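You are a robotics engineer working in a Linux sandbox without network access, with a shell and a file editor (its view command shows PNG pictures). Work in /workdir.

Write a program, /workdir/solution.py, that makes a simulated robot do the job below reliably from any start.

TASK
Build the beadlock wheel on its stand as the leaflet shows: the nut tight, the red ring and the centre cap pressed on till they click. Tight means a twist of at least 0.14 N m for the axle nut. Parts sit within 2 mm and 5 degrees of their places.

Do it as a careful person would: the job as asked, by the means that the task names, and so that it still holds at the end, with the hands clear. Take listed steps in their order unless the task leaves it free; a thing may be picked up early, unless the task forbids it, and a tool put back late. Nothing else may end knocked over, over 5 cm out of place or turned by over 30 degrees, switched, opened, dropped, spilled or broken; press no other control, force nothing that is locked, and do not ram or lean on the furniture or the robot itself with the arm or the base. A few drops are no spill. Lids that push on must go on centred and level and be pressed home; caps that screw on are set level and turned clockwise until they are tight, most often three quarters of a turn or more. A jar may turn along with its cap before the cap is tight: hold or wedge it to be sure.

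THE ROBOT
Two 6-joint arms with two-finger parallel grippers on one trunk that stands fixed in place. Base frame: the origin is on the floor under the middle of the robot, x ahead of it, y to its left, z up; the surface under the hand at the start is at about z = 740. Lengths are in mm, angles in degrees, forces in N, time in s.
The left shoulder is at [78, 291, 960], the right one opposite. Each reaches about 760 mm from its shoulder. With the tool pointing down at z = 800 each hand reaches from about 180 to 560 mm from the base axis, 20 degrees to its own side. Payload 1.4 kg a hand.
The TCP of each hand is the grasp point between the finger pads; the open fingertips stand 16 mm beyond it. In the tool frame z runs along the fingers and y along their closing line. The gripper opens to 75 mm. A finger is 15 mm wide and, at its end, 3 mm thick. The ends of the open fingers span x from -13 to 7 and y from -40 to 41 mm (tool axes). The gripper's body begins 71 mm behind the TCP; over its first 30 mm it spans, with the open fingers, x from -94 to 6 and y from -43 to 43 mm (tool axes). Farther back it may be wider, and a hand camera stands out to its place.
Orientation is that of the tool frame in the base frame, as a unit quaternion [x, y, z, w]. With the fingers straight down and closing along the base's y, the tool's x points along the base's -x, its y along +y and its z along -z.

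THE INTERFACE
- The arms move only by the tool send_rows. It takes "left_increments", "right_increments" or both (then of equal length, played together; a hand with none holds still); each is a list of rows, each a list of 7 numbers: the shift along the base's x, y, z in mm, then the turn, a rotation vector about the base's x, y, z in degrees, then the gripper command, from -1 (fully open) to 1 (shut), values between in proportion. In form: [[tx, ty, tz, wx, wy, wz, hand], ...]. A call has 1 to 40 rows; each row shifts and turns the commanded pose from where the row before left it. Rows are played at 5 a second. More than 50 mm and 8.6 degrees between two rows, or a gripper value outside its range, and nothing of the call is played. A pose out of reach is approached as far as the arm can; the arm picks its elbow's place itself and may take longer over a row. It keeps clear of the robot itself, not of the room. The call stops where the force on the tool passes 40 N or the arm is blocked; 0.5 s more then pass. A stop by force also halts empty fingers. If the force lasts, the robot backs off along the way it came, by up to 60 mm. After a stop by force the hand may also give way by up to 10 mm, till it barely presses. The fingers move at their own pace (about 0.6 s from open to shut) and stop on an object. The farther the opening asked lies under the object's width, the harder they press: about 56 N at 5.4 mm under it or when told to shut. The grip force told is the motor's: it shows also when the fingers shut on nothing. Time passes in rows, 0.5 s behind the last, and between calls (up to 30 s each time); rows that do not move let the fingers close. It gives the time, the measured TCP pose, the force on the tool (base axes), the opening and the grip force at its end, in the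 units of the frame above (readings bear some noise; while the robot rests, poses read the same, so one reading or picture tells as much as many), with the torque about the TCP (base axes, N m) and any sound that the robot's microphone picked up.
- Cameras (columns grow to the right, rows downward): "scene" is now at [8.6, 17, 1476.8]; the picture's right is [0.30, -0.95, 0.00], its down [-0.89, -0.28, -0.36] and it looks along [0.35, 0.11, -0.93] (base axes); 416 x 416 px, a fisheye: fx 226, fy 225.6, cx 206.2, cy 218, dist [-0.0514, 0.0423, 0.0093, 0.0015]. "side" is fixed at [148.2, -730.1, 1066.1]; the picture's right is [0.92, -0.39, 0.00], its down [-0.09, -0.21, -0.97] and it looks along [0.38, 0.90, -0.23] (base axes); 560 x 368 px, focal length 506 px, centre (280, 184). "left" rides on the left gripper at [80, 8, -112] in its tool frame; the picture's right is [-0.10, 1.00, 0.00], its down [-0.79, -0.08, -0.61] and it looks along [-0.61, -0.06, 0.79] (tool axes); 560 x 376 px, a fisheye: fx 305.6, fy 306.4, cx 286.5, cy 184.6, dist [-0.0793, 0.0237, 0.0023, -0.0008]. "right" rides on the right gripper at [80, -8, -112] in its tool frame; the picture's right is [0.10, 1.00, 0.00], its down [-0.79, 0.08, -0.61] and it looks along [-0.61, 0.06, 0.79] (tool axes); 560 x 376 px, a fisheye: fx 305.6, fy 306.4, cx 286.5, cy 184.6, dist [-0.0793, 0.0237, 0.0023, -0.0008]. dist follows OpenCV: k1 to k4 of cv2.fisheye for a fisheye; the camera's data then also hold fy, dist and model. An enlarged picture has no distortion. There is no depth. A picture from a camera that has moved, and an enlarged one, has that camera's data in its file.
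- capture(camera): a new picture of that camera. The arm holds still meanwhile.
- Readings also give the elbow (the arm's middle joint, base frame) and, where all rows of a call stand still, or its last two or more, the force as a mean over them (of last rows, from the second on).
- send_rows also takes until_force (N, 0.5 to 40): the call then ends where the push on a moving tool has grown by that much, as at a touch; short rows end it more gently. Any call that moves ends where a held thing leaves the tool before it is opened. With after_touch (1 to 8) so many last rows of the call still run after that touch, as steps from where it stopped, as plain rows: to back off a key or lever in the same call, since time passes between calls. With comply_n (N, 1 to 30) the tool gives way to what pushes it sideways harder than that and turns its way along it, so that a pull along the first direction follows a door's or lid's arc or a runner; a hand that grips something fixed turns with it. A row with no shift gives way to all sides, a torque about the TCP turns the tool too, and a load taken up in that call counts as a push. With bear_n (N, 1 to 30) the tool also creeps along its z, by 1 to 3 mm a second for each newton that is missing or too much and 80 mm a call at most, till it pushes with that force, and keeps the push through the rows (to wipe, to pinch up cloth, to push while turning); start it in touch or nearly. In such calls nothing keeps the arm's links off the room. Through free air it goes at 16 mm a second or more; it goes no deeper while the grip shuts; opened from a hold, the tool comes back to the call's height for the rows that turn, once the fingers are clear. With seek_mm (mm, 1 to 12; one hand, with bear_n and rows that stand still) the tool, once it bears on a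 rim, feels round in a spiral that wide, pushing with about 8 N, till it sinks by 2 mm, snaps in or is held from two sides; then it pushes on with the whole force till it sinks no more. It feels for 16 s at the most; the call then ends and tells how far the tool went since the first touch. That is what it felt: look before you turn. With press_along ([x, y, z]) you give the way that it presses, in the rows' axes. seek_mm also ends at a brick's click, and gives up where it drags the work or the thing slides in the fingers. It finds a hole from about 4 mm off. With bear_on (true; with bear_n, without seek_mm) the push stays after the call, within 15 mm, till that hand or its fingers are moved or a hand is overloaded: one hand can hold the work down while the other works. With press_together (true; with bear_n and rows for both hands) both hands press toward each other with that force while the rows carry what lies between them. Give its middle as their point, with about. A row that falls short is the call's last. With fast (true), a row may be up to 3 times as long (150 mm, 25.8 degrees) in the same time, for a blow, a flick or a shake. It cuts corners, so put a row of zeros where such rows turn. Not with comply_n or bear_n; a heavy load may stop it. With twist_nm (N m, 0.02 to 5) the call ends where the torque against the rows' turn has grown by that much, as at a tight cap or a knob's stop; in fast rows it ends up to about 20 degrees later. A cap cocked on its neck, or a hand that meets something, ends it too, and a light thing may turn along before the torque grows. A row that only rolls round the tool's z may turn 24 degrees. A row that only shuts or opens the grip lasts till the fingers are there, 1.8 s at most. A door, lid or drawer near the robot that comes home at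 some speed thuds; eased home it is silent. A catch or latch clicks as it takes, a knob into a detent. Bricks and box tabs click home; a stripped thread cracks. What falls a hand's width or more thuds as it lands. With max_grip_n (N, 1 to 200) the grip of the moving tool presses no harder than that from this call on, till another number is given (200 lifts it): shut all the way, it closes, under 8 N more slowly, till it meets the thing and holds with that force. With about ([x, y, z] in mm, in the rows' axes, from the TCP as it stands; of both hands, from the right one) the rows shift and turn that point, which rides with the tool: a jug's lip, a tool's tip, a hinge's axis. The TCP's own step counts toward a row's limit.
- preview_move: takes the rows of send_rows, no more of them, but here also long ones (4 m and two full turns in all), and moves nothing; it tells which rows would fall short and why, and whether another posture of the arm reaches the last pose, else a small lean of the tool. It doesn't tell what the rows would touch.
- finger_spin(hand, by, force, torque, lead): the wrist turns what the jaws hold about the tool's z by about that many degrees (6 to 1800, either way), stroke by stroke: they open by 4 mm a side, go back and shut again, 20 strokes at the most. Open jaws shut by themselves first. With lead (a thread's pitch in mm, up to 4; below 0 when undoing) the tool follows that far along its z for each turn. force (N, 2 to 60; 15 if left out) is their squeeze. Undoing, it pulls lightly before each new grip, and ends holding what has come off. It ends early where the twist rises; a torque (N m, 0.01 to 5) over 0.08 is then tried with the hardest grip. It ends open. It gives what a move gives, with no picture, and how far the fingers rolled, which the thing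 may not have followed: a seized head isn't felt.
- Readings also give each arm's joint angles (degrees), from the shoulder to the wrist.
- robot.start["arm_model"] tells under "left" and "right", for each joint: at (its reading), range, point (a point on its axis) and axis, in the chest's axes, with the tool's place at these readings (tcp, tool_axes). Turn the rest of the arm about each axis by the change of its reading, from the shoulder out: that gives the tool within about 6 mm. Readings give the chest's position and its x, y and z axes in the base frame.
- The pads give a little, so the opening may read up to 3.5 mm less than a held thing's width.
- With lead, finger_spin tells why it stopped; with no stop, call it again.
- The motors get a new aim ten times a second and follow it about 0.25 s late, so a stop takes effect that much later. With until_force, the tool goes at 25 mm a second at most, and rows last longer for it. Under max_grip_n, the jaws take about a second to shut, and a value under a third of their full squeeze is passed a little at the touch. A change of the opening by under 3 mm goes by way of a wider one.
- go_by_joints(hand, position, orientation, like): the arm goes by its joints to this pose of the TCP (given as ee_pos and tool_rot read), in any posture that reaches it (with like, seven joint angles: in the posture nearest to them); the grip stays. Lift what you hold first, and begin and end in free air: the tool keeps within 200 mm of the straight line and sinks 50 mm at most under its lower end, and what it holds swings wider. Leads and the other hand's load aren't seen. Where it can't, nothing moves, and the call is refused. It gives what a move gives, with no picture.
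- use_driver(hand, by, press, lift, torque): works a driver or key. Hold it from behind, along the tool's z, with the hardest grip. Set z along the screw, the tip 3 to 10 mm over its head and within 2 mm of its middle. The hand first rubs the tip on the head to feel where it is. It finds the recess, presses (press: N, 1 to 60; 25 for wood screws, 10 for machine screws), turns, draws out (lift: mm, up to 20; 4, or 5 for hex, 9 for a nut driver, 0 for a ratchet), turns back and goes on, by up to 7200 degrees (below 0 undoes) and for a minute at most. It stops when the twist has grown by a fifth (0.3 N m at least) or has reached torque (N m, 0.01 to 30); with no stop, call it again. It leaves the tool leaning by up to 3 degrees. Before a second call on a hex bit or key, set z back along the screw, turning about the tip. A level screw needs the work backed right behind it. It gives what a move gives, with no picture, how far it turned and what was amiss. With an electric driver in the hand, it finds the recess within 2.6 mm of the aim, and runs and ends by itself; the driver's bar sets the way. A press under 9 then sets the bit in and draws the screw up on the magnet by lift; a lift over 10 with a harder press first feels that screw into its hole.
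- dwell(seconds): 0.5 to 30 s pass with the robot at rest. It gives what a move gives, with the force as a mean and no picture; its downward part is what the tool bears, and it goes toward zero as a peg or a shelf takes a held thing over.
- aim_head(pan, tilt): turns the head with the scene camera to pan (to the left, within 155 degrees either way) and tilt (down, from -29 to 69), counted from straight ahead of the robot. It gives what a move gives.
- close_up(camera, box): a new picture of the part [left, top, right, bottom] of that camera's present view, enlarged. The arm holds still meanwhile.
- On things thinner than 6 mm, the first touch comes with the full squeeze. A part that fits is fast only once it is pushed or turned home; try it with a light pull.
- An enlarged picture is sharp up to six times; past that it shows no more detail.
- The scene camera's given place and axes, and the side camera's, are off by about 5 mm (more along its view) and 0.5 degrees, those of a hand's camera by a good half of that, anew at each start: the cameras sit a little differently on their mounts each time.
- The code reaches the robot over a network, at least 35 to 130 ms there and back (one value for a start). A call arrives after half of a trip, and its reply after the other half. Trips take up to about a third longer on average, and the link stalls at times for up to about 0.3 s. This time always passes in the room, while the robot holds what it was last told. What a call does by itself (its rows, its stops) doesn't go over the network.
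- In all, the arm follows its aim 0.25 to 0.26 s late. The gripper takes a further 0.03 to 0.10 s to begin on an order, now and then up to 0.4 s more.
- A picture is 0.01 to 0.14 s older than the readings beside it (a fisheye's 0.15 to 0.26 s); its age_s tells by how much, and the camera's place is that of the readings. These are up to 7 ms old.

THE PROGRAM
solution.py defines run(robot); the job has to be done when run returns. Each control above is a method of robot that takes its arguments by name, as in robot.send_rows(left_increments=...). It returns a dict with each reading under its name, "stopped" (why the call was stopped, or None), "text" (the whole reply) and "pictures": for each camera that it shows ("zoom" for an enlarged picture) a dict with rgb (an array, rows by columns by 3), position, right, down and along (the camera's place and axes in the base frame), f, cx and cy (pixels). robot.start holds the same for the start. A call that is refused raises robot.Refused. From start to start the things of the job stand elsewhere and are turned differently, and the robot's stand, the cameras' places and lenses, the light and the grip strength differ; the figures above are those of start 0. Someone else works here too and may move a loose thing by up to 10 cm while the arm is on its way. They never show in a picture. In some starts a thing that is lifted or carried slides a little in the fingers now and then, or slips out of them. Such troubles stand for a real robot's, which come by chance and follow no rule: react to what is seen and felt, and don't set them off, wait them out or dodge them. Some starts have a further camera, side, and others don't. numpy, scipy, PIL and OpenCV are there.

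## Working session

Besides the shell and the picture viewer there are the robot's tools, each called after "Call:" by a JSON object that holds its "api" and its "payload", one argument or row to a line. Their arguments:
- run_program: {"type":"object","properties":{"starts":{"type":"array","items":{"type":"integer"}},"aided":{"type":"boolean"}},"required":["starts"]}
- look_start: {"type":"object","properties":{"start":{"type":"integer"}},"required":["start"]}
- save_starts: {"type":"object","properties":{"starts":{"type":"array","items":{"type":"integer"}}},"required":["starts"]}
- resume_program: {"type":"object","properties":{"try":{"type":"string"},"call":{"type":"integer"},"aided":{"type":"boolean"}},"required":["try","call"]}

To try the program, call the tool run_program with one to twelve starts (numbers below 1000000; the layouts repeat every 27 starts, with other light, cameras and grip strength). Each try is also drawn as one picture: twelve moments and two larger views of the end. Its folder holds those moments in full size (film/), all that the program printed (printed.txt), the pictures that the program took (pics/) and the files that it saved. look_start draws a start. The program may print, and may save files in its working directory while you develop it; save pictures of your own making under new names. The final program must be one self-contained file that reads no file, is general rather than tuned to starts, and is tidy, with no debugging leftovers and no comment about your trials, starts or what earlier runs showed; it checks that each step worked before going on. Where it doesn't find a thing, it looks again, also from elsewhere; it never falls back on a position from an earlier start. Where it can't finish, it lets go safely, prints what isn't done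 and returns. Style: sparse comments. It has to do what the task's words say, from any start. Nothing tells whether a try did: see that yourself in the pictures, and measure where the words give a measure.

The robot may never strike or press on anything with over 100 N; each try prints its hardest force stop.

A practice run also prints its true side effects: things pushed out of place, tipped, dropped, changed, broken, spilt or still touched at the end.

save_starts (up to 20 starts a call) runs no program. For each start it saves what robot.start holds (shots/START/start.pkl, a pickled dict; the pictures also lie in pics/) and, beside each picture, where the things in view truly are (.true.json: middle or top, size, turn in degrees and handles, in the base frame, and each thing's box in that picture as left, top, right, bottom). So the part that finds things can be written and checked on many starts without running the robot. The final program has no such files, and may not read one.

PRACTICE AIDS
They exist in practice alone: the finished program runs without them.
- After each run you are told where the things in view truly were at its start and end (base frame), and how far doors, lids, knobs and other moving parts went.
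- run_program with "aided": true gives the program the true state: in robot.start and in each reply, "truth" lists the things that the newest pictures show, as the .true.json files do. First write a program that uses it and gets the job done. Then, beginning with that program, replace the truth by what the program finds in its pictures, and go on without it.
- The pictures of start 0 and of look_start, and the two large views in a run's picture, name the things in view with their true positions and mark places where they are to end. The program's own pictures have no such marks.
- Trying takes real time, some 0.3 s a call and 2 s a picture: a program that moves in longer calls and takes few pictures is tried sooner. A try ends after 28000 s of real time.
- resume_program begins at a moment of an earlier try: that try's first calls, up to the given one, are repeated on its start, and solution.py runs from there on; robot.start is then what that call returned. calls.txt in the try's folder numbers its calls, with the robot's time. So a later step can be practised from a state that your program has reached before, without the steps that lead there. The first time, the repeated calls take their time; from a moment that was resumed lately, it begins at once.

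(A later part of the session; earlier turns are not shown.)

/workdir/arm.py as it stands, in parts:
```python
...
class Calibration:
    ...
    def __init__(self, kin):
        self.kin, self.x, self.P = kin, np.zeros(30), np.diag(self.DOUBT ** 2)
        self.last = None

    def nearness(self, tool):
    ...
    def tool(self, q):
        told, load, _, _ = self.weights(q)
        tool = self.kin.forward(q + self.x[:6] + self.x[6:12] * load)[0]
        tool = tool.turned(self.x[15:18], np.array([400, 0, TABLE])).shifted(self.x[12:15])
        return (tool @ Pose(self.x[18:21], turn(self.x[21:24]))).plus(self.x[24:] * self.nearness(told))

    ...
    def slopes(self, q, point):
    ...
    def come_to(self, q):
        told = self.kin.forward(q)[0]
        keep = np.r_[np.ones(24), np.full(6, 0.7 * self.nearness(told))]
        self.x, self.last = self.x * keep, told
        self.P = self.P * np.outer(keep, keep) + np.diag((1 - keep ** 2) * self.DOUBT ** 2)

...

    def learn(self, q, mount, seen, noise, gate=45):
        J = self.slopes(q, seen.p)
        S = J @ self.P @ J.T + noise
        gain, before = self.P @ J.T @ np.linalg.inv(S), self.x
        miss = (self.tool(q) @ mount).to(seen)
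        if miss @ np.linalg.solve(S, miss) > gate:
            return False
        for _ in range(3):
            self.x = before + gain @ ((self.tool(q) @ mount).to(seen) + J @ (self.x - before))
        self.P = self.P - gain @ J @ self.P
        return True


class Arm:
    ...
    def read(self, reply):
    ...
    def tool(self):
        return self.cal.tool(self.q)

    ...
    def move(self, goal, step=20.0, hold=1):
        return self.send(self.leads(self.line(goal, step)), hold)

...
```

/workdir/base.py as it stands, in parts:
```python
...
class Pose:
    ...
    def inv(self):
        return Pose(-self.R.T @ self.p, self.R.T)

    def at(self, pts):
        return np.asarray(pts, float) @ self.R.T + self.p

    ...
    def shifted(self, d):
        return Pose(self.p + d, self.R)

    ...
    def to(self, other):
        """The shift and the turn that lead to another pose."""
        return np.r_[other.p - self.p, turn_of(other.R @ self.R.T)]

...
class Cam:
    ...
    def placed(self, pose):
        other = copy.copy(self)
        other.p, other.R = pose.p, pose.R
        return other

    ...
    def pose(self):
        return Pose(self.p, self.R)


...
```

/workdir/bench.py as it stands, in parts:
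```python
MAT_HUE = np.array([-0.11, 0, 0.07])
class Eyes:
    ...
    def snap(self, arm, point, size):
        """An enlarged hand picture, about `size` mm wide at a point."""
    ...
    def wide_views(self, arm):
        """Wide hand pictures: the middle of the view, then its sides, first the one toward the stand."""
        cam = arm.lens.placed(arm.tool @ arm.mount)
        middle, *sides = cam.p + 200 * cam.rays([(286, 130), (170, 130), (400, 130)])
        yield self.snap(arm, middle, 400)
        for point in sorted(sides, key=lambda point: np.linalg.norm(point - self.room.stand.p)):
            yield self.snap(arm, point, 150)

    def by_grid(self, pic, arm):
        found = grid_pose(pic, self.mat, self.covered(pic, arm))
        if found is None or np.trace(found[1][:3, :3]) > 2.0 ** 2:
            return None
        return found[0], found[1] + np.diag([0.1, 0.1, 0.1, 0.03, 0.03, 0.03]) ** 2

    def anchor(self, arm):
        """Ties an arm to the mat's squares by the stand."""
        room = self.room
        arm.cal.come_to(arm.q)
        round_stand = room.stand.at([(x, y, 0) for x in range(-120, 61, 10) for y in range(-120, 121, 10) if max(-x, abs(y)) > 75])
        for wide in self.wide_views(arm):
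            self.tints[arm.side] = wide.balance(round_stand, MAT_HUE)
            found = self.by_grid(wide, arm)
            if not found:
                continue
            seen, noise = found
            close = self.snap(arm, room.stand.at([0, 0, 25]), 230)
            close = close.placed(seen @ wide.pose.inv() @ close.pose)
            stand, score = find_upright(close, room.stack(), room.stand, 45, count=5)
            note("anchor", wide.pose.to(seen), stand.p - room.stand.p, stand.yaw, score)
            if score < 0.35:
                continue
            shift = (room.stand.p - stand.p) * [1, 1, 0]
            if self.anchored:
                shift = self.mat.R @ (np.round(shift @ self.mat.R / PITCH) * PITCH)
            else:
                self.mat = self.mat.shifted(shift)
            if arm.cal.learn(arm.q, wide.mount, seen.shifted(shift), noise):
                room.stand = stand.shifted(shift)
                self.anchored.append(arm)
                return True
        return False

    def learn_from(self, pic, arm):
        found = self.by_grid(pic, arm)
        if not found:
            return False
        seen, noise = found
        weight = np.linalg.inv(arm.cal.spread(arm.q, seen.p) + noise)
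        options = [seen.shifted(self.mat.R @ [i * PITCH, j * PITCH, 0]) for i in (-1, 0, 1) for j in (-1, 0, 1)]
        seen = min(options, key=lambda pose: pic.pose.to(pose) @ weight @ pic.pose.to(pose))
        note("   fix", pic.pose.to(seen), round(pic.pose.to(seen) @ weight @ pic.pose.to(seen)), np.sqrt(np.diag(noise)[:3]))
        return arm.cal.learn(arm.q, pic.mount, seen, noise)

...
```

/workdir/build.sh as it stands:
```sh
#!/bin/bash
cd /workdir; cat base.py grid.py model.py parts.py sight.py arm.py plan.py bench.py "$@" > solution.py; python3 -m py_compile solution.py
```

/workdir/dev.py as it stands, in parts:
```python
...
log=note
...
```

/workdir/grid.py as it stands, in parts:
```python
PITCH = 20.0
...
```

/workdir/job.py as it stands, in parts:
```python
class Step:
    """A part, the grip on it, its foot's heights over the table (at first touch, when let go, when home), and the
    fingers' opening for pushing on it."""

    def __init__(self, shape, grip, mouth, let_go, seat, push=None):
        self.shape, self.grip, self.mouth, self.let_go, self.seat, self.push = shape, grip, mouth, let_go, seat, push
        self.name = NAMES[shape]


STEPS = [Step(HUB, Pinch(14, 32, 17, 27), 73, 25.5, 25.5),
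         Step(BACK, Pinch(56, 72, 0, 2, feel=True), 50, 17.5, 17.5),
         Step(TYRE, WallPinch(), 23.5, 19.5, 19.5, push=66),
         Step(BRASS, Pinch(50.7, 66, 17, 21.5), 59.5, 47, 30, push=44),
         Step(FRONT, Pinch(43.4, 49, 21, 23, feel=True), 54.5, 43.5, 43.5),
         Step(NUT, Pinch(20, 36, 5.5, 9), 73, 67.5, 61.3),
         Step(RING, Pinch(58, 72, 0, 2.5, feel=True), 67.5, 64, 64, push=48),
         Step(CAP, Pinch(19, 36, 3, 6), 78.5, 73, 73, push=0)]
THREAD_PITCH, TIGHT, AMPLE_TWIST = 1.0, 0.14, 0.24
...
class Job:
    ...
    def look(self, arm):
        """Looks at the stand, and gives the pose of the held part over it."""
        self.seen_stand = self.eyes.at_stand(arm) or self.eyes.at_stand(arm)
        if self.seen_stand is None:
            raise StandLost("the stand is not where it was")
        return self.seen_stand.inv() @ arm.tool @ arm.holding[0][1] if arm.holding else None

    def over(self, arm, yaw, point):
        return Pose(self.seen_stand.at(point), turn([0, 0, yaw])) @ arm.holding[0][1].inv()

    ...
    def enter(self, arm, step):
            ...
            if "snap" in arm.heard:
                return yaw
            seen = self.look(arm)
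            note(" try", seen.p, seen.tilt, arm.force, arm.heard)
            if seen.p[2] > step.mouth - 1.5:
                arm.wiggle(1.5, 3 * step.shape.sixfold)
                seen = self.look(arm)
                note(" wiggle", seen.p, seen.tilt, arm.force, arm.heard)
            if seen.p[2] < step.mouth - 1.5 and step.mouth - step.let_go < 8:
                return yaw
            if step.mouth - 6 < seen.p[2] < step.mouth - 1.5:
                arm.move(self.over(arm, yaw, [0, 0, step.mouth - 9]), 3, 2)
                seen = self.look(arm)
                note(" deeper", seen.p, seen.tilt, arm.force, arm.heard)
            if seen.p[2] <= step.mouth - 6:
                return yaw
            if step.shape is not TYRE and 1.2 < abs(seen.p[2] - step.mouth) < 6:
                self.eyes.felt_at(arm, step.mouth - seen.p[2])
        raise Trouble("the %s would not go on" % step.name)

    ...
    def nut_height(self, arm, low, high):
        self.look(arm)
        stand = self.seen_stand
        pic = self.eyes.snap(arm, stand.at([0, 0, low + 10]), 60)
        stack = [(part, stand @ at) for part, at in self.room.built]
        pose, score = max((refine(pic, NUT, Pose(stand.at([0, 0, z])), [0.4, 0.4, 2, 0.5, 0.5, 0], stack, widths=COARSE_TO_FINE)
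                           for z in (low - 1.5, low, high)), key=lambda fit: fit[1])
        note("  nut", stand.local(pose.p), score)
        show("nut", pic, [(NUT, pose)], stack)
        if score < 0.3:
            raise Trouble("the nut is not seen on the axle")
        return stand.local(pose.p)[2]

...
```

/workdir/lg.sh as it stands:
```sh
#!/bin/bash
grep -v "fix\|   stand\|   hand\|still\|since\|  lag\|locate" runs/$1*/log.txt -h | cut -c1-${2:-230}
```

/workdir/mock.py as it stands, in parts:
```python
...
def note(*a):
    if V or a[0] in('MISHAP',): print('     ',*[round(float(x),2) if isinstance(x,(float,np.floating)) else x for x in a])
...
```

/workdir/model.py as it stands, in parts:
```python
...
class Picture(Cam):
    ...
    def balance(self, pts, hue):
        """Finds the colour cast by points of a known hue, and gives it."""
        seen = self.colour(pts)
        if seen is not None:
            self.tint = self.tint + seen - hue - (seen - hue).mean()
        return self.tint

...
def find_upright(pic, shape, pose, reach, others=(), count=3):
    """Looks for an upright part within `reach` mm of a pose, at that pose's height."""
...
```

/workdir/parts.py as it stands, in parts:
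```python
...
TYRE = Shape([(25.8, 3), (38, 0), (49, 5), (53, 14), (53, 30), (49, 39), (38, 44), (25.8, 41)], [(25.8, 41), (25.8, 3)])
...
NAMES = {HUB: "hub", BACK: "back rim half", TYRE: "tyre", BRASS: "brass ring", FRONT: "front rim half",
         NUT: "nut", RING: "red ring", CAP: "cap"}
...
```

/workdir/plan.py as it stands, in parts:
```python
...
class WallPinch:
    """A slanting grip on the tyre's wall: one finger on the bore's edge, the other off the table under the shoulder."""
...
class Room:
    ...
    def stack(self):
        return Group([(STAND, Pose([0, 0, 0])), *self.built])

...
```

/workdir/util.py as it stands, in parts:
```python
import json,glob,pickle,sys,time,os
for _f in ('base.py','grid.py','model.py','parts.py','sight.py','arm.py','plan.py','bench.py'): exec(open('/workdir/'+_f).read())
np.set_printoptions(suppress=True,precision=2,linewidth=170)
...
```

```bash
cd /workdir; cat model.py sight.py
```

```text
def circle(r, z, centre=(0, 0), gap=1.2):
    a = np.linspace(0, 2 * np.pi, int(np.clip(2 * np.pi * r / gap, 20, 110)), endpoint=False)
    return np.c_[centre[0] + r * np.cos(a), centre[1] + r * np.sin(a), np.full(len(a), z), -np.sin(a), np.cos(a), 0 * a]


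def segment(a, b, gap=1.0):
    a, b = np.array(a, float), np.array(b, float)
    n = max(2, int(np.linalg.norm(b - a) / gap))
    t = (np.arange(n) + 0.5) / n
    return np.c_[a + np.outer(t, b - a), np.tile(unit(b - a), (n, 1))]


def hex_corners(flats, z):
    a = np.radians(np.arange(6) * 60)
    return np.c_[flats / np.sqrt(3) * np.cos(a), flats / np.sqrt(3) * np.sin(a), np.full(6, z)]


def hexagon(flats, z, gap=0.6):
    c = hex_corners(flats, z)
    return np.vstack([segment(c[i - 1], c[i], gap) for i in range(6)])


def six_holes(pitch_r, r, z, phase):
    return np.vstack([circle(r, z, pitch_r * np.array([np.cos(a), np.sin(a)])) for a in np.radians(np.arange(6) * 60 + phase)])


class Shape:
    """A turned part: its section (r, z), the circles and walls that show as edges, and edges that turn with it."""

    def __init__(self, section, rings, walls=(), marks=None, sixfold=False, hex_above=None):
        self.section = np.array(section, float)
        self.radius, self.height = self.section.max(0)
        self.rings, self.walls, self.sixfold, self.hex_above = rings, walls, sixfold, hex_above
        self.marks = np.zeros((0, 6)) if marks is None else marks
        self.solid = np.zeros((int(self.height * 5) + 8, int(self.radius * 5) + 8), np.uint8)
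        cv2.fillPoly(self.solid, [np.round((self.section + [0, 0.6]) * 5 * 16).astype(np.int32)], 1, shift=4)
        self.solid = cv2.erode(self.solid, np.ones((3, 3), np.uint8)).astype(bool)

    def inside(self, pts):
        r, z = np.hypot(pts[..., 0], pts[..., 1]), pts[..., 2]
        if self.hex_above is not None:
            x, y = np.abs(pts[..., 0]), np.abs(pts[..., 1])
            r = np.where((z > self.hex_above) & (r > 5), np.maximum(y, 0.866 * x + 0.5 * y), r)
        i = np.clip(z * 5 + 3.5, 0, self.solid.shape[0] - 1).astype(int)
        return self.solid[i, np.minimum(r * 5 + 0.5, self.solid.shape[1] - 1).astype(int)]

    def hides(self, pose, pts, eye):
        a, e = pose.local(pts), pose.local(eye)
        d = e - a
        d /= np.linalg.norm(d, axis=1, keepdims=True)
        mid = np.array([0, 0, self.height / 2]) - a
        along = (mid * d).sum(1)
        span = self.radius ** 2 + self.height ** 2 / 4 - (mid * mid).sum(1) + along ** 2
        near = np.nonzero(span > 0)[0]
        half = np.sqrt(span[near])
        lo, hi = np.maximum(along[near] - half, 0.4), np.maximum(along[near] + half, 0.4)
        t = lo[:, None] + (hi - lo)[:, None] * np.linspace(0, 1, 70) ** 1.5
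        out = np.zeros(len(a), bool)
        out[near] = self.inside(a[near, None] + t[..., None] * d[near, None]).any(1)
        return out

    def edges(self, pose, eye, marks=True):
        out = [circle(r, z) for r, z in self.rings]
        e = pose.local(eye)
        for (r0, z0), (r1, z1) in self.walls:
            reach = r0 + (r1 - r0) / (z1 - z0) * (e[2] - z0)
            if abs(reach) < np.hypot(e[0], e[1]):
                for side in (-1, 1):
                    a = np.arctan2(e[1], e[0]) + side * np.arccos(reach / np.hypot(e[0], e[1]))
                    out.append(segment([r0 * np.cos(a), r0 * np.sin(a), z0], [r1 * np.cos(a), r1 * np.sin(a), z1], 0.8))
        out = np.vstack(out + [self.marks] * marks)
        return pose.at(out[:, :3]), out[:, 3:] @ pose.R.T


class Group:
    """Parts that stand on one another, seen as one body; only the first one's marks are used."""

    def __init__(self, members):
        self.members, self.height, self.sixfold, self.marks = members, 100, False, members[0][0].marks

    def edges(self, pose, eye, marks=True):
        found = [shape.edges(pose @ at, eye, i == 0) for i, (shape, at) in enumerate(self.members)]
        return tuple(np.vstack(column) for column in zip(*found))

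    def hides(self, pose, pts, eye):
        return np.any([shape.hides(pose @ at, pts, eye) for shape, at in self.members], axis=0)


class Picture(Cam):
    """A picture with its colour gradients and the logarithm of its camera's colour cast."""

    def __init__(self, pic, tint=np.zeros(3)):
        super().__init__(pic)
        g = cv2.GaussianBlur(np.log(self.rgb.astype(np.float32) + 12), (0, 0), 0.9)
        self.gx, self.gy = cv2.Sobel(g, -1, 1, 0, scale=1 / 8), cv2.Sobel(g, -1, 0, 1, scale=1 / 8)
        self.hand, self.tint = None, tint

    def sample(self, image, uv):
        uv = uv.astype(np.float32)
        return cv2.remap(image, uv[..., 0], uv[..., 1], cv2.INTER_LINEAR, borderMode=cv2.BORDER_REPLICATE)

    def mark_fingers(self, mount, gap):
        mask, cam = np.zeros(self.rgb.shape[:2], np.uint8), self.placed(mount)
        for side in (-1, 1):
            corners = [[(x, side * (gap / 2 + y), z) for x in xs for y in (0, t)] for z, *xs, t in FINGER]
            for a, b in zip(corners, corners[1:]):
                cv2.fillConvexPoly(mask, cv2.convexHull(cam.pixels(a + b).round().astype(np.int32)), 1)
        self.hand = mount.inv(), gap, cv2.dilate(mask, np.ones((7, 7), np.uint8))

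    def behind_fingers(self, pts, uv):
        if self.hand is None or not len(pts):
            return np.zeros(len(pts), bool)
        tool, gap, mask = self.hand
        aside = np.abs((self.pose @ tool).local(pts)[:, 1])
        return (mask[uv[:, 1].astype(int), uv[:, 0].astype(int)] > 0) & ((aside > gap / 2 - 0.6) | (gap < 12))

    def within(self, uv, margin=3):
        return ((uv > margin) & (uv < np.array(self.rgb.shape[1::-1]) - 1 - margin)).all(-1)

    def in_view(self, pts):
        uv = self.pixels(pts)
        ok = self.within(uv) & ((pts - self.p) @ self.R[:, 2] > 5)
        ok[ok] = ~self.behind_fingers(pts[ok], uv[ok])
        return uv, ok

    def shows(self, shape, pose):
        return self.in_view(shape.edges(pose, self.p)[0])[1].mean() > 0.7

    def colour(self, pts):
        uv, ok = self.in_view(pts)
        return np.median(np.log(self.sample(self.rgb, uv[ok, None])[:, 0] + 6.0), 0) - self.tint if ok.mean() > 0.3 else None

    def balance(self, pts, hue):
        """Finds the colour cast by points of a known hue, and gives it."""
        seen = self.colour(pts)
        if seen is not None:
            self.tint = self.tint + seen - hue - (seen - hue).mean()
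        return self.tint

    def visible(self, shape, pose, others=(), marks=True):
        pts, dirs = shape.edges(pose, self.p, marks)
        uv, ok = self.in_view(pts)
        for body, where in [(shape, pose), *others]:
            ok[ok] = ~body.hides(where, pts[ok], self.p)
        t = self.pixels(pts[ok] + 0.05 * dirs[ok]) - uv[ok]
        t /= np.linalg.norm(t, axis=1, keepdims=True) + 1e-12
        return pts[ok], uv[ok], np.c_[-t[:, 1], t[:, 0]]

    def crossings(self, uv, normal, span):
        """The four best edges met along each normal: their offsets in pixels and their clearness."""
        s = np.arange(-span, span + 0.1, 0.5)
        at = uv[:, None] + s[:, None] * normal[:, None]
        gx, gy = self.sample(self.gx, at), self.sample(self.gy, at)
        nx, ny = normal[:, 0, None, None], normal[:, 1, None, None]
        m = np.linalg.norm(gx * nx + gy * ny, axis=2)
        aside = np.linalg.norm(gy * nx - gx * ny, axis=2)
        a, b, c = m[:, :-2], m[:, 1:-1], m[:, 2:]
        clear = np.maximum(b - 2 * aside[:, 1:-1], 0) * ((b > a) & (b >= c))
        clear = clear ** 2 / (clear ** 2 + 0.03 ** 2) * (0.7 + 0.3 * np.tanh(b / 0.15))
        offset = s[1:-1] + 0.25 * (a - c) / np.minimum(a - 2 * b + c, -1e-6) * (clear > 0)
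        top = np.argsort(-clear * (1 - 0.5 * np.abs(s[1:-1]) / span), axis=1)[:, :4]
        return np.take_along_axis(offset, top, 1), np.take_along_axis(clear, top, 1)

    def edge_maps(self):
        """Twelve maps at half size, one for each way that an edge may run."""
        if not hasattr(self, "maps"):
            xx, yy, xy = ((a * b).sum(2) for a, b in ((self.gx, self.gx), (self.gy, self.gy), (self.gx, self.gy)))
            xx, yy, xy = (cv2.GaussianBlur(v, (0, 0), 0.8) for v in (xx, yy, xy))
            power = np.hypot(xx - yy, 2 * xy)
            ang = 0.5 * np.arctan2(2 * xy, xx - yy)
            clear = power / (power + 0.03 ** 2) * (0.7 + 0.3 * np.tanh(np.sqrt(power) / 0.15))
            self.maps = []
            for k in range(12):
                m = (clear * np.exp(6 * (np.cos(2 * (ang - k * np.pi / 12)) - 1))).astype(np.float32)
                m = cv2.resize(cv2.GaussianBlur(m, (0, 0), 1.0), None, fx=0.5, fy=0.5, interpolation=cv2.INTER_AREA)
                self.maps.append(m - 0.7 * cv2.blur(m, (21, 21)))
        return self.maps

    def slides(self, uv, normal, reach, count=3):
        """The shifts in pixels, at most `reach`, that lay an outline best on the picture's edges, with their merits."""
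        n = int(min(reach / 2, 140)) + 1
        maps = [np.pad(m, n) for m in self.edge_maps()]
        total = np.zeros((2 * n + 1, 2 * n + 1), np.float32)
        ways = np.round(np.arctan2(normal[:, 1], normal[:, 0]) / np.pi * 12).astype(int) % 12
        for (u, v), k in zip(np.round((uv - 0.5) / 2).astype(int), ways):
            total += maps[k][v:v + 2 * n + 1, u:u + 2 * n + 1]
        g = np.arange(-n, n + 1)
        total[np.hypot(*np.meshgrid(g, g)) > n] = -1e9
        v, u = np.nonzero((total == cv2.dilate(total, np.ones((5, 5), np.uint8))) & (total > -1e8))
        order = np.argsort(-total[v, u])[:count]
        return [(2.0 * np.array([u[i] - n, v[i] - n]), total[v[i], u[i]] / len(uv)) for i in order]


COARSE_TO_FINE = ((5, 4, 3), (3, 2.2, 1.6), (1.4, 1.0, 0.8, 0.8))


def refine(pic, shape, pose, doubt, others=(), marks=True, prior=None, frame=np.eye(3), widths=COARSE_TO_FINE[1:]):
    """Fits a pose to the edges; `doubt` is the freedom in mm and degrees about `frame`. Gives the pose and a score."""
    prior = prior or pose
    middle = [0, 0, shape.height / 2]
    scale = np.maximum(np.array(doubt, float), 1e-4)
    axes = np.kron(np.eye(2), frame) * scale
    score = 0.0
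    for stage in widths:
        pts, uv, normal = pic.visible(shape, pose, others, marks)
        if len(pts) < 20:
            return pose, 0.0
        offset, clear = pic.crossings(uv, normal, 3 * stage[0])
        centre = pose.at(middle)
        move = np.stack([((pic.pixels(pts + 0.05 * e) - uv) * normal).sum(1) / 0.05 for e in np.eye(3)], 1)
        J = np.c_[move, np.radians(np.cross(pts - centre, move))] @ axes
        away = np.linalg.solve(axes, np.r_[centre - prior.at(middle), turn_of(pose.R @ prior.R.T)])
        x = np.zeros(6)
        for width in np.repeat(stage, 3):
            res = offset - (J @ x)[:, None]
            like = clear * np.exp(-0.5 * (res / width) ** 2)
            w = like / (like.sum(1, keepdims=True) + 0.25) / (width ** 2 * 6)
            x += np.linalg.solve((J.T * w.sum(1)) @ J + np.eye(6), J.T @ (w * res).sum(1) - away - x)
        step = axes @ x
        pose = pose.turned(step[3:], centre).shifted(step[:3])
        score = (clear * np.exp(-0.5 * (offset - (J @ x)[:, None]) ** 2)).max(1).mean()
    return pose, float(score)


def best_yaw(pic, shape, pose, others=(), angles=np.arange(0, 60, 3)):
    """Turns a part about its axis till its hexagon and holes lie on edges."""
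    only = copy.copy(shape)
    only.rings, only.walls = [], []
    best = (-1, pose)
    for a in angles:
        trial = pose @ Pose([0, 0, 0], turn([0, 0, a]))
        _, uv, normal = pic.visible(only, trial, others)
        if len(uv) > 10:
            offset, clear = pic.crossings(uv, normal, 5)
            best = max(best, ((clear * np.exp(-0.5 * (offset / 1.5) ** 2)).max(1).mean(), trial), key=lambda b: b[0])
    return best[1]


def find_upright(pic, shape, pose, reach, others=(), count=3):
    """Looks for an upright part within `reach` mm of a pose, at that pose's height."""
    best = (pose, 0.0)
    for _ in range(2):
        middle = pose.at([0, 0, shape.height / 2])
        px = pic.f[0] / np.linalg.norm(middle - pic.p)
        _, uv, normal = pic.visible(shape, pose, others, marks=not shape.sixfold)
        if len(uv) < 20:
            return best
        for shift, _ in pic.slides(uv, normal, reach * px, count):
            trial = pose.shifted(pic.on_plane(pic.pixels(middle) + shift, middle[2]) - middle)
            if shape.sixfold:
                trial = best_yaw(pic, shape, refine(pic, shape, trial, [5, 5, 0, 0, 0, 0], others, marks=False)[0], others)
            trial, score = refine(pic, shape, trial, [5, 5, 0, 0, 0, 10 * (len(shape.marks) > 0)], others)
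            best = max(best, (trial, score), key=lambda b: b[1])
        if np.linalg.norm(best[0].p - pose.p) < 4:
            break
        pose, reach, count = best[0], 5, 2
    return best


def fit_near(pic, shape, poses, prior, doubt, others=(), reach=0.0, frame=np.eye(3)):
    """The best fit from several first guesses, each slid across the view by up to `reach` mm."""
    starts = []
    for pose in poses:
        _, uv, normal = pic.visible(shape, pose, others)
        px = pic.f[0] / np.linalg.norm(pose.at([0, 0, shape.height / 2]) - pic.p)
        if len(uv) > 20:
            starts += [(merit, pose.shifted(pic.R @ np.r_[shift / px, 0])) for shift, merit in pic.slides(uv, normal, reach * px, 2)]
    starts = [poses[0]] + [pose for _, pose in sorted(starts, key=lambda start: -start[0])[:1 + (len(poses) > 1) * 3]]
    fits = [refine(pic, shape, pose, doubt, others, prior=prior, frame=frame, widths=COARSE_TO_FINE) for pose in starts]
    return max(fits, key=lambda fit: fit[1])


def has_colour(pic, shape, pose):
    own = pic.colour(pose.at(np.vstack([circle(r, z, gap=6)[:, :3] for r, z in SKINS[shape]])))
    ground = pic.colour(pose.at(circle(90 if shape is STAND else max(shape.radius + 12, 32), 0, gap=6)[:, :3]))
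    if own is None or ground is None:
        return False
    red, blue, bright = own[0] - own[1], own[2] - own[1], own.mean() - ground.mean()
    plain = abs(red) < 0.25 and abs(blue) < 0.25
    return {STAND: blue - red > 0.1 and bright < -0.1, NUT: red < -0.35 and blue > 0.3, RING: red > 0.7,
            BRASS: blue < -0.45 and 0 < red < 0.55, HUB: plain and bright > -0.7, FRONT: plain and bright > -0.6
            }.get(shape, plain and bright < -0.3)


def grid_heading(pics):
    """The way that the mat's lines run, up to quarter turns."""
    places, along = [], []
    for pic in pics:
        _, normals, uv = ridge_points(pic)
        places.append(pic.on_plane(uv, TABLE))
        along.append(np.cross(normals @ pic.R.T, UP))
    places, along = np.vstack(places), np.vstack(along)
    along /= np.linalg.norm(along, axis=1, keepdims=True)

    def order(heading):
        return np.prod([abs(np.exp(2j * np.pi / PITCH * places[np.abs(along @ e) < 0.25] @ e).sum())
                        for e in turn([0, 0, heading]).T[:2]])

    return max(np.arange(-50, 40, 0.25), key=order)


def search(pics, shape, centre, reach, room=None, yaws=(0,)):
    """The best match for an upright part within `reach` of `centre`, where the room has space for it: pose and score."""
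    peaks = []
    for pic, yaw in itertools.product(pics, yaws):
        stride = 0.13 * np.linalg.norm(centre - pic.p)
        steps = np.arange(-np.round(reach / stride), np.round(reach / stride) + 1) * stride
        for dx, dy in itertools.product(steps, steps):
            pose = Pose([centre[0] + dx, centre[1] + dy, TABLE], turn([0, 0, yaw]))
            middle = pose.at([0, 0, min(shape.height / 2, 15)])
            depth = (middle - pic.p) @ pic.R[:, 2]
            if np.hypot(dx, dy) > reach + stride / 2 or depth < 60 or not pic.within(pic.pixels(middle), 12):
                continue
            _, uv, normal = pic.visible(shape, pose, marks=shape in (STAND, HUB))
            if len(uv) < 40:
                continue
            for shift, merit in pic.slides(uv, normal, 0.8 * stride * pic.f[0] / depth, 3):
                trial = pose.shifted(pic.on_plane(pic.pixels(middle) + shift, middle[2]) - middle)
                if np.linalg.norm((trial.p - centre)[:2]) < reach and (room is None or room.may_hold(shape, trial.p)):
                    peaks.append((merit, pic, trial))
    peaks = [(merit * (1 + has_colour(pic, shape, trial)), pic, trial)
             for merit, pic, trial in sorted(peaks, key=lambda peak: -peak[0])[:80] if pic.shows(shape, trial)]
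    best, tried = (None, 0.0), []
    for _, pic, trial in sorted(peaks, key=lambda peak: -peak[0]):
        if len(tried) < (8 if shape is HUB else 5) and not any(pic is a and np.linalg.norm(b.to(trial)) < 6 for a, b in tried):
            tried.append((pic, trial))
            pose, score = find_upright(pic, shape, trial, 6, count=2)
            if room is None or room.may_hold(shape, pose.p):
                best = max(best, (pose, score - 0.2 * (not has_colour(pic, shape, pose))), key=lambda fit: fit[1])
    return best
```

```bash
cd /workdir; cp job.py job_044.txt; cp bench.py bench_044.txt; cp arm.py arm_044.txt
python3 - <<'E'
import re
s=open('job.py').read()
s=s.replace('''    """A part, the grip on it, its foot's heights over the table (at first touch, when let go, when home), and the
    fingers' opening for pushing on it."""

    def __init__(self, shape, grip, mouth, let_go, seat, push=None):
        self.shape, self.grip, self.mouth, self.let_go, self.seat, self.push = shape, grip, mouth, let_go, seat, push
        self.name = NAMES[shape]
''','''    """A part, the grip on it, its foot's heights over the table (at first touch, when surely on, when let go, when
    home), and the fingers' opening for pushing on it."""

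    def __init__(self, shape, grip, mouth, on, let_go, seat, push=None):
        self.shape, self.name, self.grip, self.push = shape, NAMES[shape], grip, push
        self.mouth, self.on, self.let_go, self.seat = mouth, on, let_go, seat
''')
s=s.replace('17, 27), 73, 25.5','17, 27), 73, 67, 25.5').replace('feel=True), 50, 17.5','feel=True), 50, 44, 17.5').replace('WallPinch(), 23.5, 19.5','WallPinch(), 23.5, 22, 19.5')
s=s.replace('21.5), 59.5, 47','21.5), 59.5, 53.5, 47').replace('feel=True), 54.5, 43.5','feel=True), 54.5, 48.5, 43.5').replace('9), 73, 67.5','9), 73, 69.3, 67.5')
s=s.replace('feel=True), 67.5, 64','feel=True), 67.5, 66, 64').replace('6), 78.5, 73','6), 78.5, 77, 73')
old=s[s.index("            if seen.p[2] < step.mouth - 1.5 and step.mouth - step.let_go < 8:"):s.index("            if step.shape is not TYRE and 1.2 <")]
new='''            if step.on < seen.p[2] < step.mouth - 1.5:
                arm.move(self.over(arm, yaw, [0, 0, step.on - 3]), 3, 2)
                seen = self.look(arm)
                note(" deeper", seen.p, seen.tilt, arm.force, arm.heard)
            if seen.p[2] <= step.on:
                return yaw
'''
s=s.replace(old,new)
s=s.replace("for z in (low - 1.5, low, high))","for z in (low - 3, low - 1.5, low, high))")
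open('job.py','w').write(s)

s=open('arm.py').read()
s=s.replace("        self.last = None\n","        self.last, self.odd = None, None\n")
s=s.replace("        self.x, self.last = self.x * keep, told\n","        self.x, self.last, self.odd = self.x * keep, told, None\n")
old=s[s.index("    def learn(self"):s.index("        for _ in range(3):\n            self.x = before")]
new='''    def learn(self, q, mount, seen, noise, gate=45):
        """Takes in a measured camera pose. One far off the mark counts only if a second view from the same stop agrees."""
        J, miss = self.slopes(q, seen.p), (self.tool(q) @ mount).to(seen)
        borne_out = self.odd is not None and np.linalg.norm((miss - self.odd) * [1, 1, 1, 3, 3, 3]) < 2
        P = self.P + np.diag(self.DOUBT ** 2) * borne_out
        S = J @ P @ J.T + noise
        if miss @ np.linalg.solve(S, miss) > gate:
            self.odd = miss
            return False
        gain, before = P @ J.T @ np.linalg.inv(S), self.x
'''
s=s.replace(old,new)
s=s.replace("        self.P = self.P - gain @ J @ self.P\n","        self.P, self.odd = P - gain @ J @ P, None\n")
open('arm.py','w').write(s)

s=open('bench.py').read()
old=s[s.index("    def anchor(self"):s.index("    def learn_from")]
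new='''    def anchor(self, arm):
        """Ties an arm to the mat's squares by the stand."""
        room, fits = self.room, []
        round_stand = room.stand.at([(x, y, 0) for x in range(-120, 61, 10) for y in range(-120, 121, 10) if max(-x, abs(y)) > 75])
        for wide in self.wide_views(arm):
            self.tints[arm.side] = wide.balance(round_stand, MAT_HUE)
            found = self.by_grid(wide, arm)
            if found:
                close = self.snap(arm, room.stand.at([0, 0, 25]), 230)
                stand, score = find_upright(close.placed(found[0] @ wide.pose.inv() @ close.pose), room.stack(), room.stand, 45, count=5)
                note("anchor", wide.pose.to(found[0]), stand.p - room.stand.p, stand.yaw, score)
                fits.append((score, stand, wide.mount, *found))
                if score > 0.52:
                    break
        arm.cal.come_to(arm.q)
        for score, stand, mount, seen, noise in sorted(fits, key=lambda fit: -fit[0]):
            shift = (room.stand.p - stand.p) * [1, 1, 0]
            if self.anchored:
                shift = self.mat.R @ (np.round(shift @ self.mat.R / PITCH) * PITCH)
            if score > 0.35 and arm.cal.learn(arm.q, mount, seen.shifted(shift), noise):
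                self.mat, room.stand = self.mat if self.anchored else self.mat.shifted(shift), stand.shifted(shift)
                self.anchored.append(arm)
                return

'''
s=s.replace(old,new)
open('bench.py','w').write(s)
E
diff job_044.txt job.py; ./lg.sh 044_start180 140 | grep -A45 '===== nut' | cut -c1-120; cat mock.py
```

```text
4,5c4,5
<     """A part, the grip on it, its foot's heights over the table (at first touch, when let go, when home), and the
<     fingers' opening for pushing on it."""
---
>     """A part, the grip on it, its foot's heights over the table (at first touch, when surely on, when let go, when
>     home), and the fingers' opening for pushing on it."""
7,19c7,19
<     def __init__(self, shape, grip, mouth, let_go, seat, push=None):
<         self.shape, self.grip, self.mouth, self.let_go, self.seat, self.push = shape, grip, mouth, let_go, seat, push
<         self.name = NAMES[shape]
< 
< 
< STEPS = [Step(HUB, Pinch(14, 32, 17, 27), 73, 25.5, 25.5),
<          Step(BACK, Pinch(56, 72, 0, 2, feel=True), 50, 17.5, 17.5),
<          Step(TYRE, WallPinch(), 23.5, 19.5, 19.5, push=66),
<          Step(BRASS, Pinch(50.7, 66, 17, 21.5), 59.5, 47, 30, push=44),
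<          Step(FRONT, Pinch(43.4, 49, 21, 23, feel=True), 54.5, 43.5, 43.5),
<          Step(NUT, Pinch(20, 36, 5.5, 9), 73, 67.5, 61.3),
<          Step(RING, Pinch(58, 72, 0, 2.5, feel=True), 67.5, 64, 64, push=48),
<          Step(CAP, Pinch(19, 36, 3, 6), 78.5, 73, 73, push=0)]
---
>     def __init__(self, shape, grip, mouth, on, let_go, seat, push=None):
>         self.shape, self.name, self.grip, self.push = shape, NAMES[shape], grip, push
>         self.mouth, self.on, self.let_go, self.seat = mouth, on, let_go, seat
> 
> 
> STEPS = [Step(HUB, Pinch(14, 32, 17, 27), 73, 67, 25.5, 25.5),
>          Step(BACK, Pinch(56, 72, 0, 2, feel=True), 50, 44, 17.5, 17.5),
>          Step(TYRE, WallPinch(), 23.5, 22, 19.5, 19.5, push=66),
>          Step(BRASS, Pinch(50.7, 66, 17, 21.5), 59.5, 53.5, 47, 30, push=44),
>          Step(FRONT, Pinch(43.4, 49, 21, 23, feel=True), 54.5, 48.5, 43.5, 43.5),
>          Step(NUT, Pinch(20, 36, 5.5, 9), 73, 69.3, 67.5, 61.3),
>          Step(RING, Pinch(58, 72, 0, 2.5, feel=True), 67.5, 66, 64, 64, push=48),
>          Step(CAP, Pinch(19, 36, 3, 6), 78.5, 77, 73, 73, push=0)]
248,251c248,249
<             if seen.p[2] < step.mouth - 1.5 and step.mouth - step.let_go < 8:
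<                 return yaw
<             if step.mouth - 6 < seen.p[2] < step.mouth - 1.5:
<                 arm.move(self.over(arm, yaw, [0, 0, step.mouth - 9]), 3, 2)
---
>             if step.on < seen.p[2] < step.mouth - 1.5:
>                 arm.move(self.over(arm, yaw, [0, 0, step.on - 3]), 3, 2)
254c252
<             if seen.p[2] <= step.mouth - 6:
---
>             if seen.p[2] <= step.on:
462c460
<                            for z in (low - 1.5, low, high)), key=lambda fit: fit[1])
---
>                            for z in (low - 3, low - 1.5, low, high)), key=lambda fit: fit[1])
===== nut 0.0 ('sim 347 real 946 cpu 122', {'send_rows': (117, 331), 'aim_head': (1, 1), 'capture': (1, 3), 'close_up': 
plan 7.63 left [-65.06  30.  ]
plan 7.59 left [-64.94  30.  ]
above [ 1.61  0.05  2.08  0.1  -0.23  0.11] 2.63
above [ 0.56 -1.9  -0.15  0.01 -0.08 -0.02] 1.99
down [-1.19  0.2   0.33  0.03 -0.04 -0.16] [1.1 1.1 3.8]
gap 18.3 20 [-1.68  0.08 -0.25  0.07 -0.07 -0.13] [-1.3  1.8  0.3]
   grip [-0.15 -0.42 -0.    0.61 -0.34 -0.08] 0.51
 rehearse [0.8  0.1  1.17] 0.39
 try [-0.76 -0.55 68.93] 0.63 [-0.3  0.5  2.4] 
on stack [[60.62 66.93 67.02 67.11 74.   77.79 79.08]
 [ 0.21  0.55  0.54  0.54  0.19  0.08  0.12]]
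placed [ 0.19  0.37 66.93] -0.26 0.57 0.55
sweep left 30 100.0
stroke 66.93 18.8 [-6.7  3.2  2.7] [0.02 0.03 0.06] [-0.15  2.8  -1.74  2.36 -1.19 -0.96]
stroke 66.66 18.8 [-9.2  3.   2.3] [0.08 0.05 0.06] [-0.12  2.51 -0.8   1.48 -1.07 -0.8 ]
stroke 66.38 18.8 [-8.8  3.   2.4] [-0.01 -0.03  0.08] [-0.08  3.17 -1.77  2.07 -0.97 -0.91]
stroke 66.1 18.9 [-7.   2.1  1.8] [ 0.05 -0.01  0.07] [-0.09  1.88  0.66  0.32 -0.85 -0.59]
stroke 65.82 19.0 [-8.6  3.2  3.4] [ 0.02 -0.01  0.03] [-0.12  2.34 -0.18  0.9  -1.   -0.79]
  nut [ 0.61 -0.48 67.12] 0.48
stroke 67.12 19.2 [-7.7  3.4  2.2] [ 0.03 -0.04  0.08] [-0.11  2.45 -0.62  1.44 -0.87 -0.73]
stroke 66.84 18.6 [-8.9  3.   2.4] [0.01 0.02 0.06] [-0.03  2.9  -1.22  1.73 -0.8  -0.89]
stroke 66.57 19.1 [-8.4  3.4  3.2] [ 0.01 -0.05  0.12] [-0.08  2.25 -0.31  0.96 -1.05 -0.9 ]
stroke 66.29 19.0 [-8.9  2.9  1.9] [ 0.02 -0.07  0.05] [-0.12  2.19  0.05  0.71 -1.14 -0.91]
stroke 66.01 19.1 [-9.5  4.1  3.2] [ 0.03 -0.06  0.08] [ 0.02  2.38 -0.31  0.96 -0.73 -0.71]
  nut [ 0.57 -0.41 65.53] 0.45
stroke 65.53 18.9 [-4.1  2.3  2.6] [ 0.08 -0.03  0.07] [-0.13  2.1   0.48  0.41 -1.27 -0.94]
stroke 65.26 18.9 [-8.2  4.   2.9] [ 0.05 -0.02  0.05] [ 0.01  2.6  -0.66  1.37 -0.79 -0.7 ]
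stroke 64.98 19.0 [-8.7  3.6  2.6] [ 0.01 -0.06  0.05] [-0.14  2.45 -0.3   1.03 -1.26 -1.  ]
stroke 64.7 19.3 [-4.2  2.1  3.9] [ 0.02 -0.01  0.08] [-0.15  1.94  0.49  0.52 -0.95 -0.82]
stroke 64.42 18.9 [-8.6  3.9  3. ] [ 0.06 -0.02  0.12] [-0.06  2.01  0.36  0.6  -0.87 -0.72]
  nut [ 0.74 -0.59 64.17] 0.46
stroke 64.17 18.9 [-7.9  3.   2.1] [ 0.03 -0.02  0.07] [-0.06  2.5  -0.62  1.33 -0.88 -0.77]
stroke 63.9 19.2 [-8.4  3.7  2.8] [-0.01 -0.01  0.08] [-0.09  2.48 -0.36  1.01 -0.86 -0.77]
stroke 63.62 18.9 [-9.4  4.1  2.8] [ 0.01 -0.01  0.07] [-0.11  2.8  -1.12  1.75 -0.94 -0.89]
stroke 63.34 19.0 [-8.   2.8  2.8] [0.02 0.02 0.13] [-0.11  2.38 -0.16  1.03 -0.92 -0.9 ]
stroke 63.06 18.8 [-8.   3.6  2. ] [0.03 0.   0.07] [-0.09  2.52 -1.02  1.65 -1.14 -0.87]
  nut [ 0.73 -0.4  63.83] 0.17
MISHAP Trouble('the nut is not seen on the axle')
RECOVER [560.52  43.13 740.24] 30.0
on stack [[61.63 61.74 65.37 70.86 72.97 77.72 80.15]
 [ 0.54  0.53  0.26  0.1   0.11  0.12  0.12]]
placed [ 0.13  0.31 61.63] -0.1 0.49 0.54
sweep left 30 100.0
twist [ 0.05 -0.04  0.09] 18.4 -0.8  -0.02
twist [0.07 0.05 0.09] 18.4 -0.62  -0.03
"""Offline stand-in: ideal arms, ideal eyes, crude parts. Checks logic, reach and clearance. usage: mock.py mode layouts..."""
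from util import *
from devdata import LAY
import traceback
exec(open('job.py').read())
V=os.environ.get('V')
def note(*a):
    if V or a[0] in('MISHAP',): print('     ',*[round(float(x),2) if isinstance(x,(float,np.floating)) else x for x in a])
import util;util.note=note
class timed:
    def __new__(c,r): return r
    report=staticmethod(lambda:'')
Arm.LAG=Arm.LAG*0;Arm.STIFFNESS=Arm.STIFFNESS*300
ST={s.shape:s for s in STEPS}
class World:
    class Refused(Exception): pass
    def __init__(w,s,mode,rng):
        w.start=pickle.load(open(f'shots/{s}/start.pkl','rb'));w.parts={};w.rng=rng;w.mode=mode
        off=rng.normal(0,6,3)*[1,1,0]
        for k,(x,y,a) in LAY[s].items():
            P=Pose(np.array([x,y,TABLE])+off,turn([0,0,a+90*(k=='STAND')]))
            if k=='STAND': w.stand=P
            else: w.parts[globals()[k]]=P
        w.on=[];w.held={};w.kin={};w.q={};w.cmd={};w.gap={};w.rows=0;w.calls=0;w.pics=0;w.heard=None;w.snapped=set();w.nut=67.5;w.worst={};w.moved=set()
        for sd in('left','right'):
            w.kin[sd]=Kinematics(w.start['arm_model'][sd],np.array(w.start['chest position']));w.q[sd]=np.array(w.start[sd+'_joint angles'])[[0,1,3,4,5,6]];w.gap[sd]=75.
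            w.cmd[sd]=Pose(w.start[sd+'_ee_pos'],Rot.from_quat(w.start[sd+'_tool_rot']).as_matrix())
    def tool(w,sd): return w.kin[sd].forward(w.q[sd])[0]
    def reply(w,stopped=None):
        r=dict(stopped=stopped,time=w.rows/5+w.calls*.6,text='')
        for sd in w.q:
            T=w.tool(sd);tw=0.06+max(0,61.4-w.nut)*.6*(w.held.get(sd,(0,))[0] is NUT)
            r.update({sd+'_ee_pos':T.p.tolist(),sd+'_tool_rot':Rot.from_matrix(T.R).as_quat().tolist(),sd+'_finger_gap':w.gap[sd],sd+'_contact_force':[0,0,0],sd+'_torque':[0,0,tw],sd+'_joint angles':np.insert(w.q[sd],2,0).tolist()})
        if w.heard: r['heard']=w.heard;w.heard=None
        return r
    def go_by_joints(w,hand,**k): w.cmd[hand]=w.tool(hand);return w.reply()
    def drop(w,sd,scatter=0):
        sh,_=w.held.pop(sd);P=w.parts[sh];L=w.stand.local(P.p)
        if np.hypot(*L[:2])<3 and L[2]<ST[sh].mouth+(30 if scatter else 0):
            z=w.nut if sh is NUT else ST[sh].seat
            if 'stuck' in w.mode and sh not in w.moved and sh is not NUT and sh is not HUB: z=ST[sh].seat+4 if ST[sh].push is not None else ST[sh].mouth;w.moved.add(sh);w.snapped.discard(sh)
            w.parts[sh]=Pose(w.stand.at([0,0,z]),turn([0,0,P.yaw]))
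            if sh not in w.on: w.on.append(sh)
        else:
            if not scatter and L[2]>3: print('   LET FALL',NAMES[sh],L)
            w.parts[sh]=Pose([*P.p[:2],TABLE],turn([0,0,P.yaw]))
            if scatter: w.shove(sh,scatter)
            if sh in w.on: w.on.remove(sh)
    def shove(w,sh,d):
        P=w.parts[sh]
        for i in range(500):
            a=w.rng.uniform(0,360);p=P.p+turn([0,0,a])@[d*w.rng.uniform(.7,1)+i*.3,0,0];L=w.stand.local(p)
            if -200<L[0]<135 and np.abs(L[:2]).max()>62+sh.radius+10 and all(np.linalg.norm((p-o.p)[:2])>k.radius+sh.radius+20 for k,o in w.parts.items() if k is not sh): break
        w.parts[sh]=Pose(p,turn([0,0,a]));note('MISHAP' if 'tell' in w.mode else 'shove',NAMES[sh],P.p,p,w.stand.local(p))
    def send_rows(w,fast=False,max_grip_n=None,**k):
        (key,rows),=k.items();sd=key.split('_')[0];w.calls+=1;assert 0<len(rows)<=40
        for r in rows:
            w.rows+=1;r=np.array(r);m=3 if fast else 1
            if np.linalg.norm(r[:3])>50*m or np.linalg.norm(r[3:6])>8.6*m or abs(r[6])>1: raise w.Refused('row %s'%r)
            w.cmd[sd]=w.cmd[sd].plus(r[:6]);q=w.kin[sd].inverse(w.cmd[sd],w.q[sd])
            if q is None: print('   SHORT',sd,w.cmd[sd].p,w.q[sd])
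            else: w.q[sd]=q
            T=w.tool(sd);want=(1-r[6])*37.6
            if sd in w.held:
                sh,rel=w.held[sd];P=T@rel
                if sh is NUT and sh in w.on: w.nut+=((P.yaw-w.parts[sh].yaw+180)%360-180)/360;P=Pose(w.stand.at([0,0,w.nut]),P.R)
                w.parts[sh]=P;L=w.stand.local(P.p)
                if sh in(RING,CAP) and np.hypot(*L[:2])<2 and L[2]<ST[sh].seat+3 and sh not in w.snapped and 'stuck' not in w.mode: w.snapped.add(sh);w.heard='snap'
                if want>w.gap[sd]+1: w.drop(sd)
                elif 'slip' in w.mode and L[2]>30 and sh not in w.on and w.rng.random()<.004: w.drop(sd,25);w.gap[sd]=0;return w.reply('the held thing left the tool')
            if sd not in w.held:
                for sh,P in w.parts.items():
                    L=P.local(T.p);wd=ST[sh].grip.width-1;pad=P.local(T.at([0,0,13]))
                    if want<wd<w.gap[sd] and (sh not in w.on or sh is w.on[-1]) and (np.hypot(*pad[:2])<16 and pad[2]<sh.height+6 if sh is not TYRE else 25<np.hypot(*L[:2])<60 and L[2]<45): w.held[sd]=(sh,T.inv()@P);want=wd;break
                    if sh in w.on and np.hypot(*pad[:2])<16 and pad[2]<sh.height+8 and ST[sh].push is not None and abs(w.gap[sd]-ST[sh].push)<1:
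                        w.parts[sh]=Pose(w.stand.at([0,0,ST[sh].seat]),P.R)
                        if sh in(RING,CAP) and sh not in w.snapped: w.snapped.add(sh);w.heard='snap'
                    if 'move' in w.mode and sh not in w.moved and sh not in w.on and np.linalg.norm(L[:2])<60 and L[2]>100 and sh is w.target: w.moved.add(sh);w.shove(sh,100)
                w.gap[sd]=want
            f,b=(T.at(p) for p in hand_points(w.gap[sd]));b=b[:-3];hp=np.vstack([f,b]);ds={'plate':off_plate(hp).min(),'table':b[:,2].min()-TABLE,'stand':np.max(np.abs(w.stand.local(hp))-[55,62,12],axis=1).min()}
            J=w.kin[sd].forward(w.q[sd])[1];ds['wall']=min(388-45-w.stand.local(J[2:])[:,1].max(),388-w.stand.local(hp)[:,1].max())-12
            for sh,P in [*w.parts.items(),(AXLE,w.stand)]:
                pts=b if (sh is w.target or sh in w.on or sh is AXLE) else hp
                if sd in w.held and sh is not w.held[sd][0] and sh not in w.on and sh is not AXLE: k,H=w.held[sd][0],w.parts[w.held[sd][0]];pts=np.vstack([pts,H.at(circle(k.radius,0,gap=15)[:,:3])])
                ds[NAMES.get(sh,'axle')]=np.maximum(np.hypot(*(pts-P.p).T[:2])-sh.radius,pts[:,2]-P.p[2]-sh.height).min()
            o='left' if sd=='right' else 'right';ds['other']=np.linalg.norm(T.p-w.tool(o).p)-170
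            for k,d in ds.items():
                if d<4: key=(NAMES.get(w.target),k);w.worst[key]=round(min(w.worst.get(key,99),d))
        return w.reply()
class FakeEyes(Eyes):
    def survey(e,pan):
        w=e.robot;e.room.layout=e.room.stand=e.mat=w.stand
        e.room.places={k:Pose(P.p+w.rng.normal(0,3,3)*[1,1,0],P.R) for k,P in w.parts.items() if not('miss' in w.mode and w.rng.random()<.3)};return True
    def snap(e,*a): e.robot.pics+=1
    def fit_fingers(e,arm): return True
    def anchor(e,arm): e.anchored.append(arm);return True
    def fix(e,arm): e.robot.pics+=1
    def locate(e,arm,shape,pose,reach): P=e.robot.parts[shape];e.robot.pics+=1;return P if np.linalg.norm(P.p-pose.p)<reach+3 else None
    def look_round(e,arm,shape,point): P=e.robot.parts[shape];e.robot.pics+=1;return P if np.linalg.norm(P.p-point)<105 and shape not in e.robot.on else None
    def in_grip(e,arm,shape,pose): arm.taken=arm.tool.inv()@e.robot.parts[shape];arm.holding=[(shape,arm.taken)]
    def in_hand(e,*a,**k): return 1
    def at_stand(e,arm): e.robot.pics+=1;return e.robot.stand
Eyes=FakeEyes
def on_stack(job,arm,step,yaw=0):
    w=job.robot;job.look(arm)
    if step.shape not in w.on: return None
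    if step.shape is HUB: job.hex_yaw=w.parts[HUB].yaw
    return w.stand.inv()@w.parts[step.shape]
Job.on_stack=on_stack;Job.nut_height=lambda job,*a:job.robot.nut
_b=Job.build
def build(job,step): job.robot.target=step.shape;return _b(job,step)
Job.build=build
if __name__=='__main__':
    for s in map(int,sys.argv[2:]):
        w=World(s%27,sys.argv[1],np.random.default_rng(s));w.target=None;t=time.time()
        try: run(w)
        except Exception: traceback.print_exc()
        print(s,len(w.on),'nut %.2f'%w.nut,len(w.snapped),'rows',w.rows,'calls',w.calls,'pics',w.pics,w.worst,'%.0fs'%(time.time()-t),flush=True)
```

```bash
cd /workdir; cat > t48.py <<'E'
import glob,re,numpy as np
for f in sorted(glob.glob('runs/04[1-4]_*/log.txt')):
    prev=None;n=0;ex=[]
    for l in open(f):
        m=re.match(r'\s+fix \[(.*?)\] (\d+)',l)
        if m:
            v=np.array(m[1].split(),float);d=int(m[2])
            if prev is not None:
                ex.append(round(float(np.linalg.norm((v-prev)*[1,1,1,3,3,3])),1))
            prev=v if d>45 else None
        else: prev=None
    print(f,ex[:14])
E
python3 t48.py; ./build.sh dev.py job.py; timeout 500 python3 mock.py plain 17 8
```

```text
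runs/041_start108/log.txt []
runs/041_start109/log.txt []
runs/041_start110/log.txt [0.2, 6.4, 0.3, 0.5, 0.3, 0.3]
runs/041_start111/log.txt [27.7, 29.8]
runs/041_start112/log.txt []
runs/041_start114/log.txt [10.3, 8.0]
runs/041_start115/log.txt []
runs/041_start119/log.txt []
runs/041_start122/log.txt [15.3]
runs/041_start124/log.txt [10.1, 7.3, 9.1]
runs/041_start127/log.txt []
runs/041_start129/log.txt [18.3, 19.9, 20.5]
runs/042_start137/log.txt [23.4, 9.9, 28.8, 24.0]
runs/042_start138/log.txt []
runs/042_start140/log.txt [11.4, 14.4, 10.5]
runs/042_start143/log.txt []
runs/042_start145/log.txt [8.4, 13.4]
runs/042_start149/log.txt [14.5]
runs/042_start152/log.txt []
runs/042_start153/log.txt []
runs/042_start156/log.txt [36.2]
runs/042_start159/log.txt [17.7, 10.8, 12.3, 10.7, 23.1]
runs/042_start164/log.txt [18.2]
runs/042_start165/log.txt [21.4, 12.0, 14.0, 23.1]
runs/044_start143/log.txt []
runs/044_start152/log.txt []
runs/044_start170/log.txt []
runs/044_start179/log.txt [9.4]
runs/044_start180/log.txt []
runs/044_start184/log.txt [31.6]
runs/044_start187/log.txt [33.2, 18.5]
runs/044_start194/log.txt [0.7, 1.1, 96.6, 0.6, 0.5, 94.9, 0.7, 0.4, 100.0, 0.5, 0.7, 93.9, 0.9, 0.5]
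runs/044_start5004/log.txt []
runs/044_start5005/log.txt [7.8, 13.5]
runs/044_start5007/log.txt []
runs/044_start5019/log.txt []
The wheel is built.
17 8 nut 60.28 2 rows 1776 calls 281 pics 81 {} 11s
The wheel is built.
8 8 nut 60.97 2 rows 1905 calls 313 pics 93 {} 15s
```

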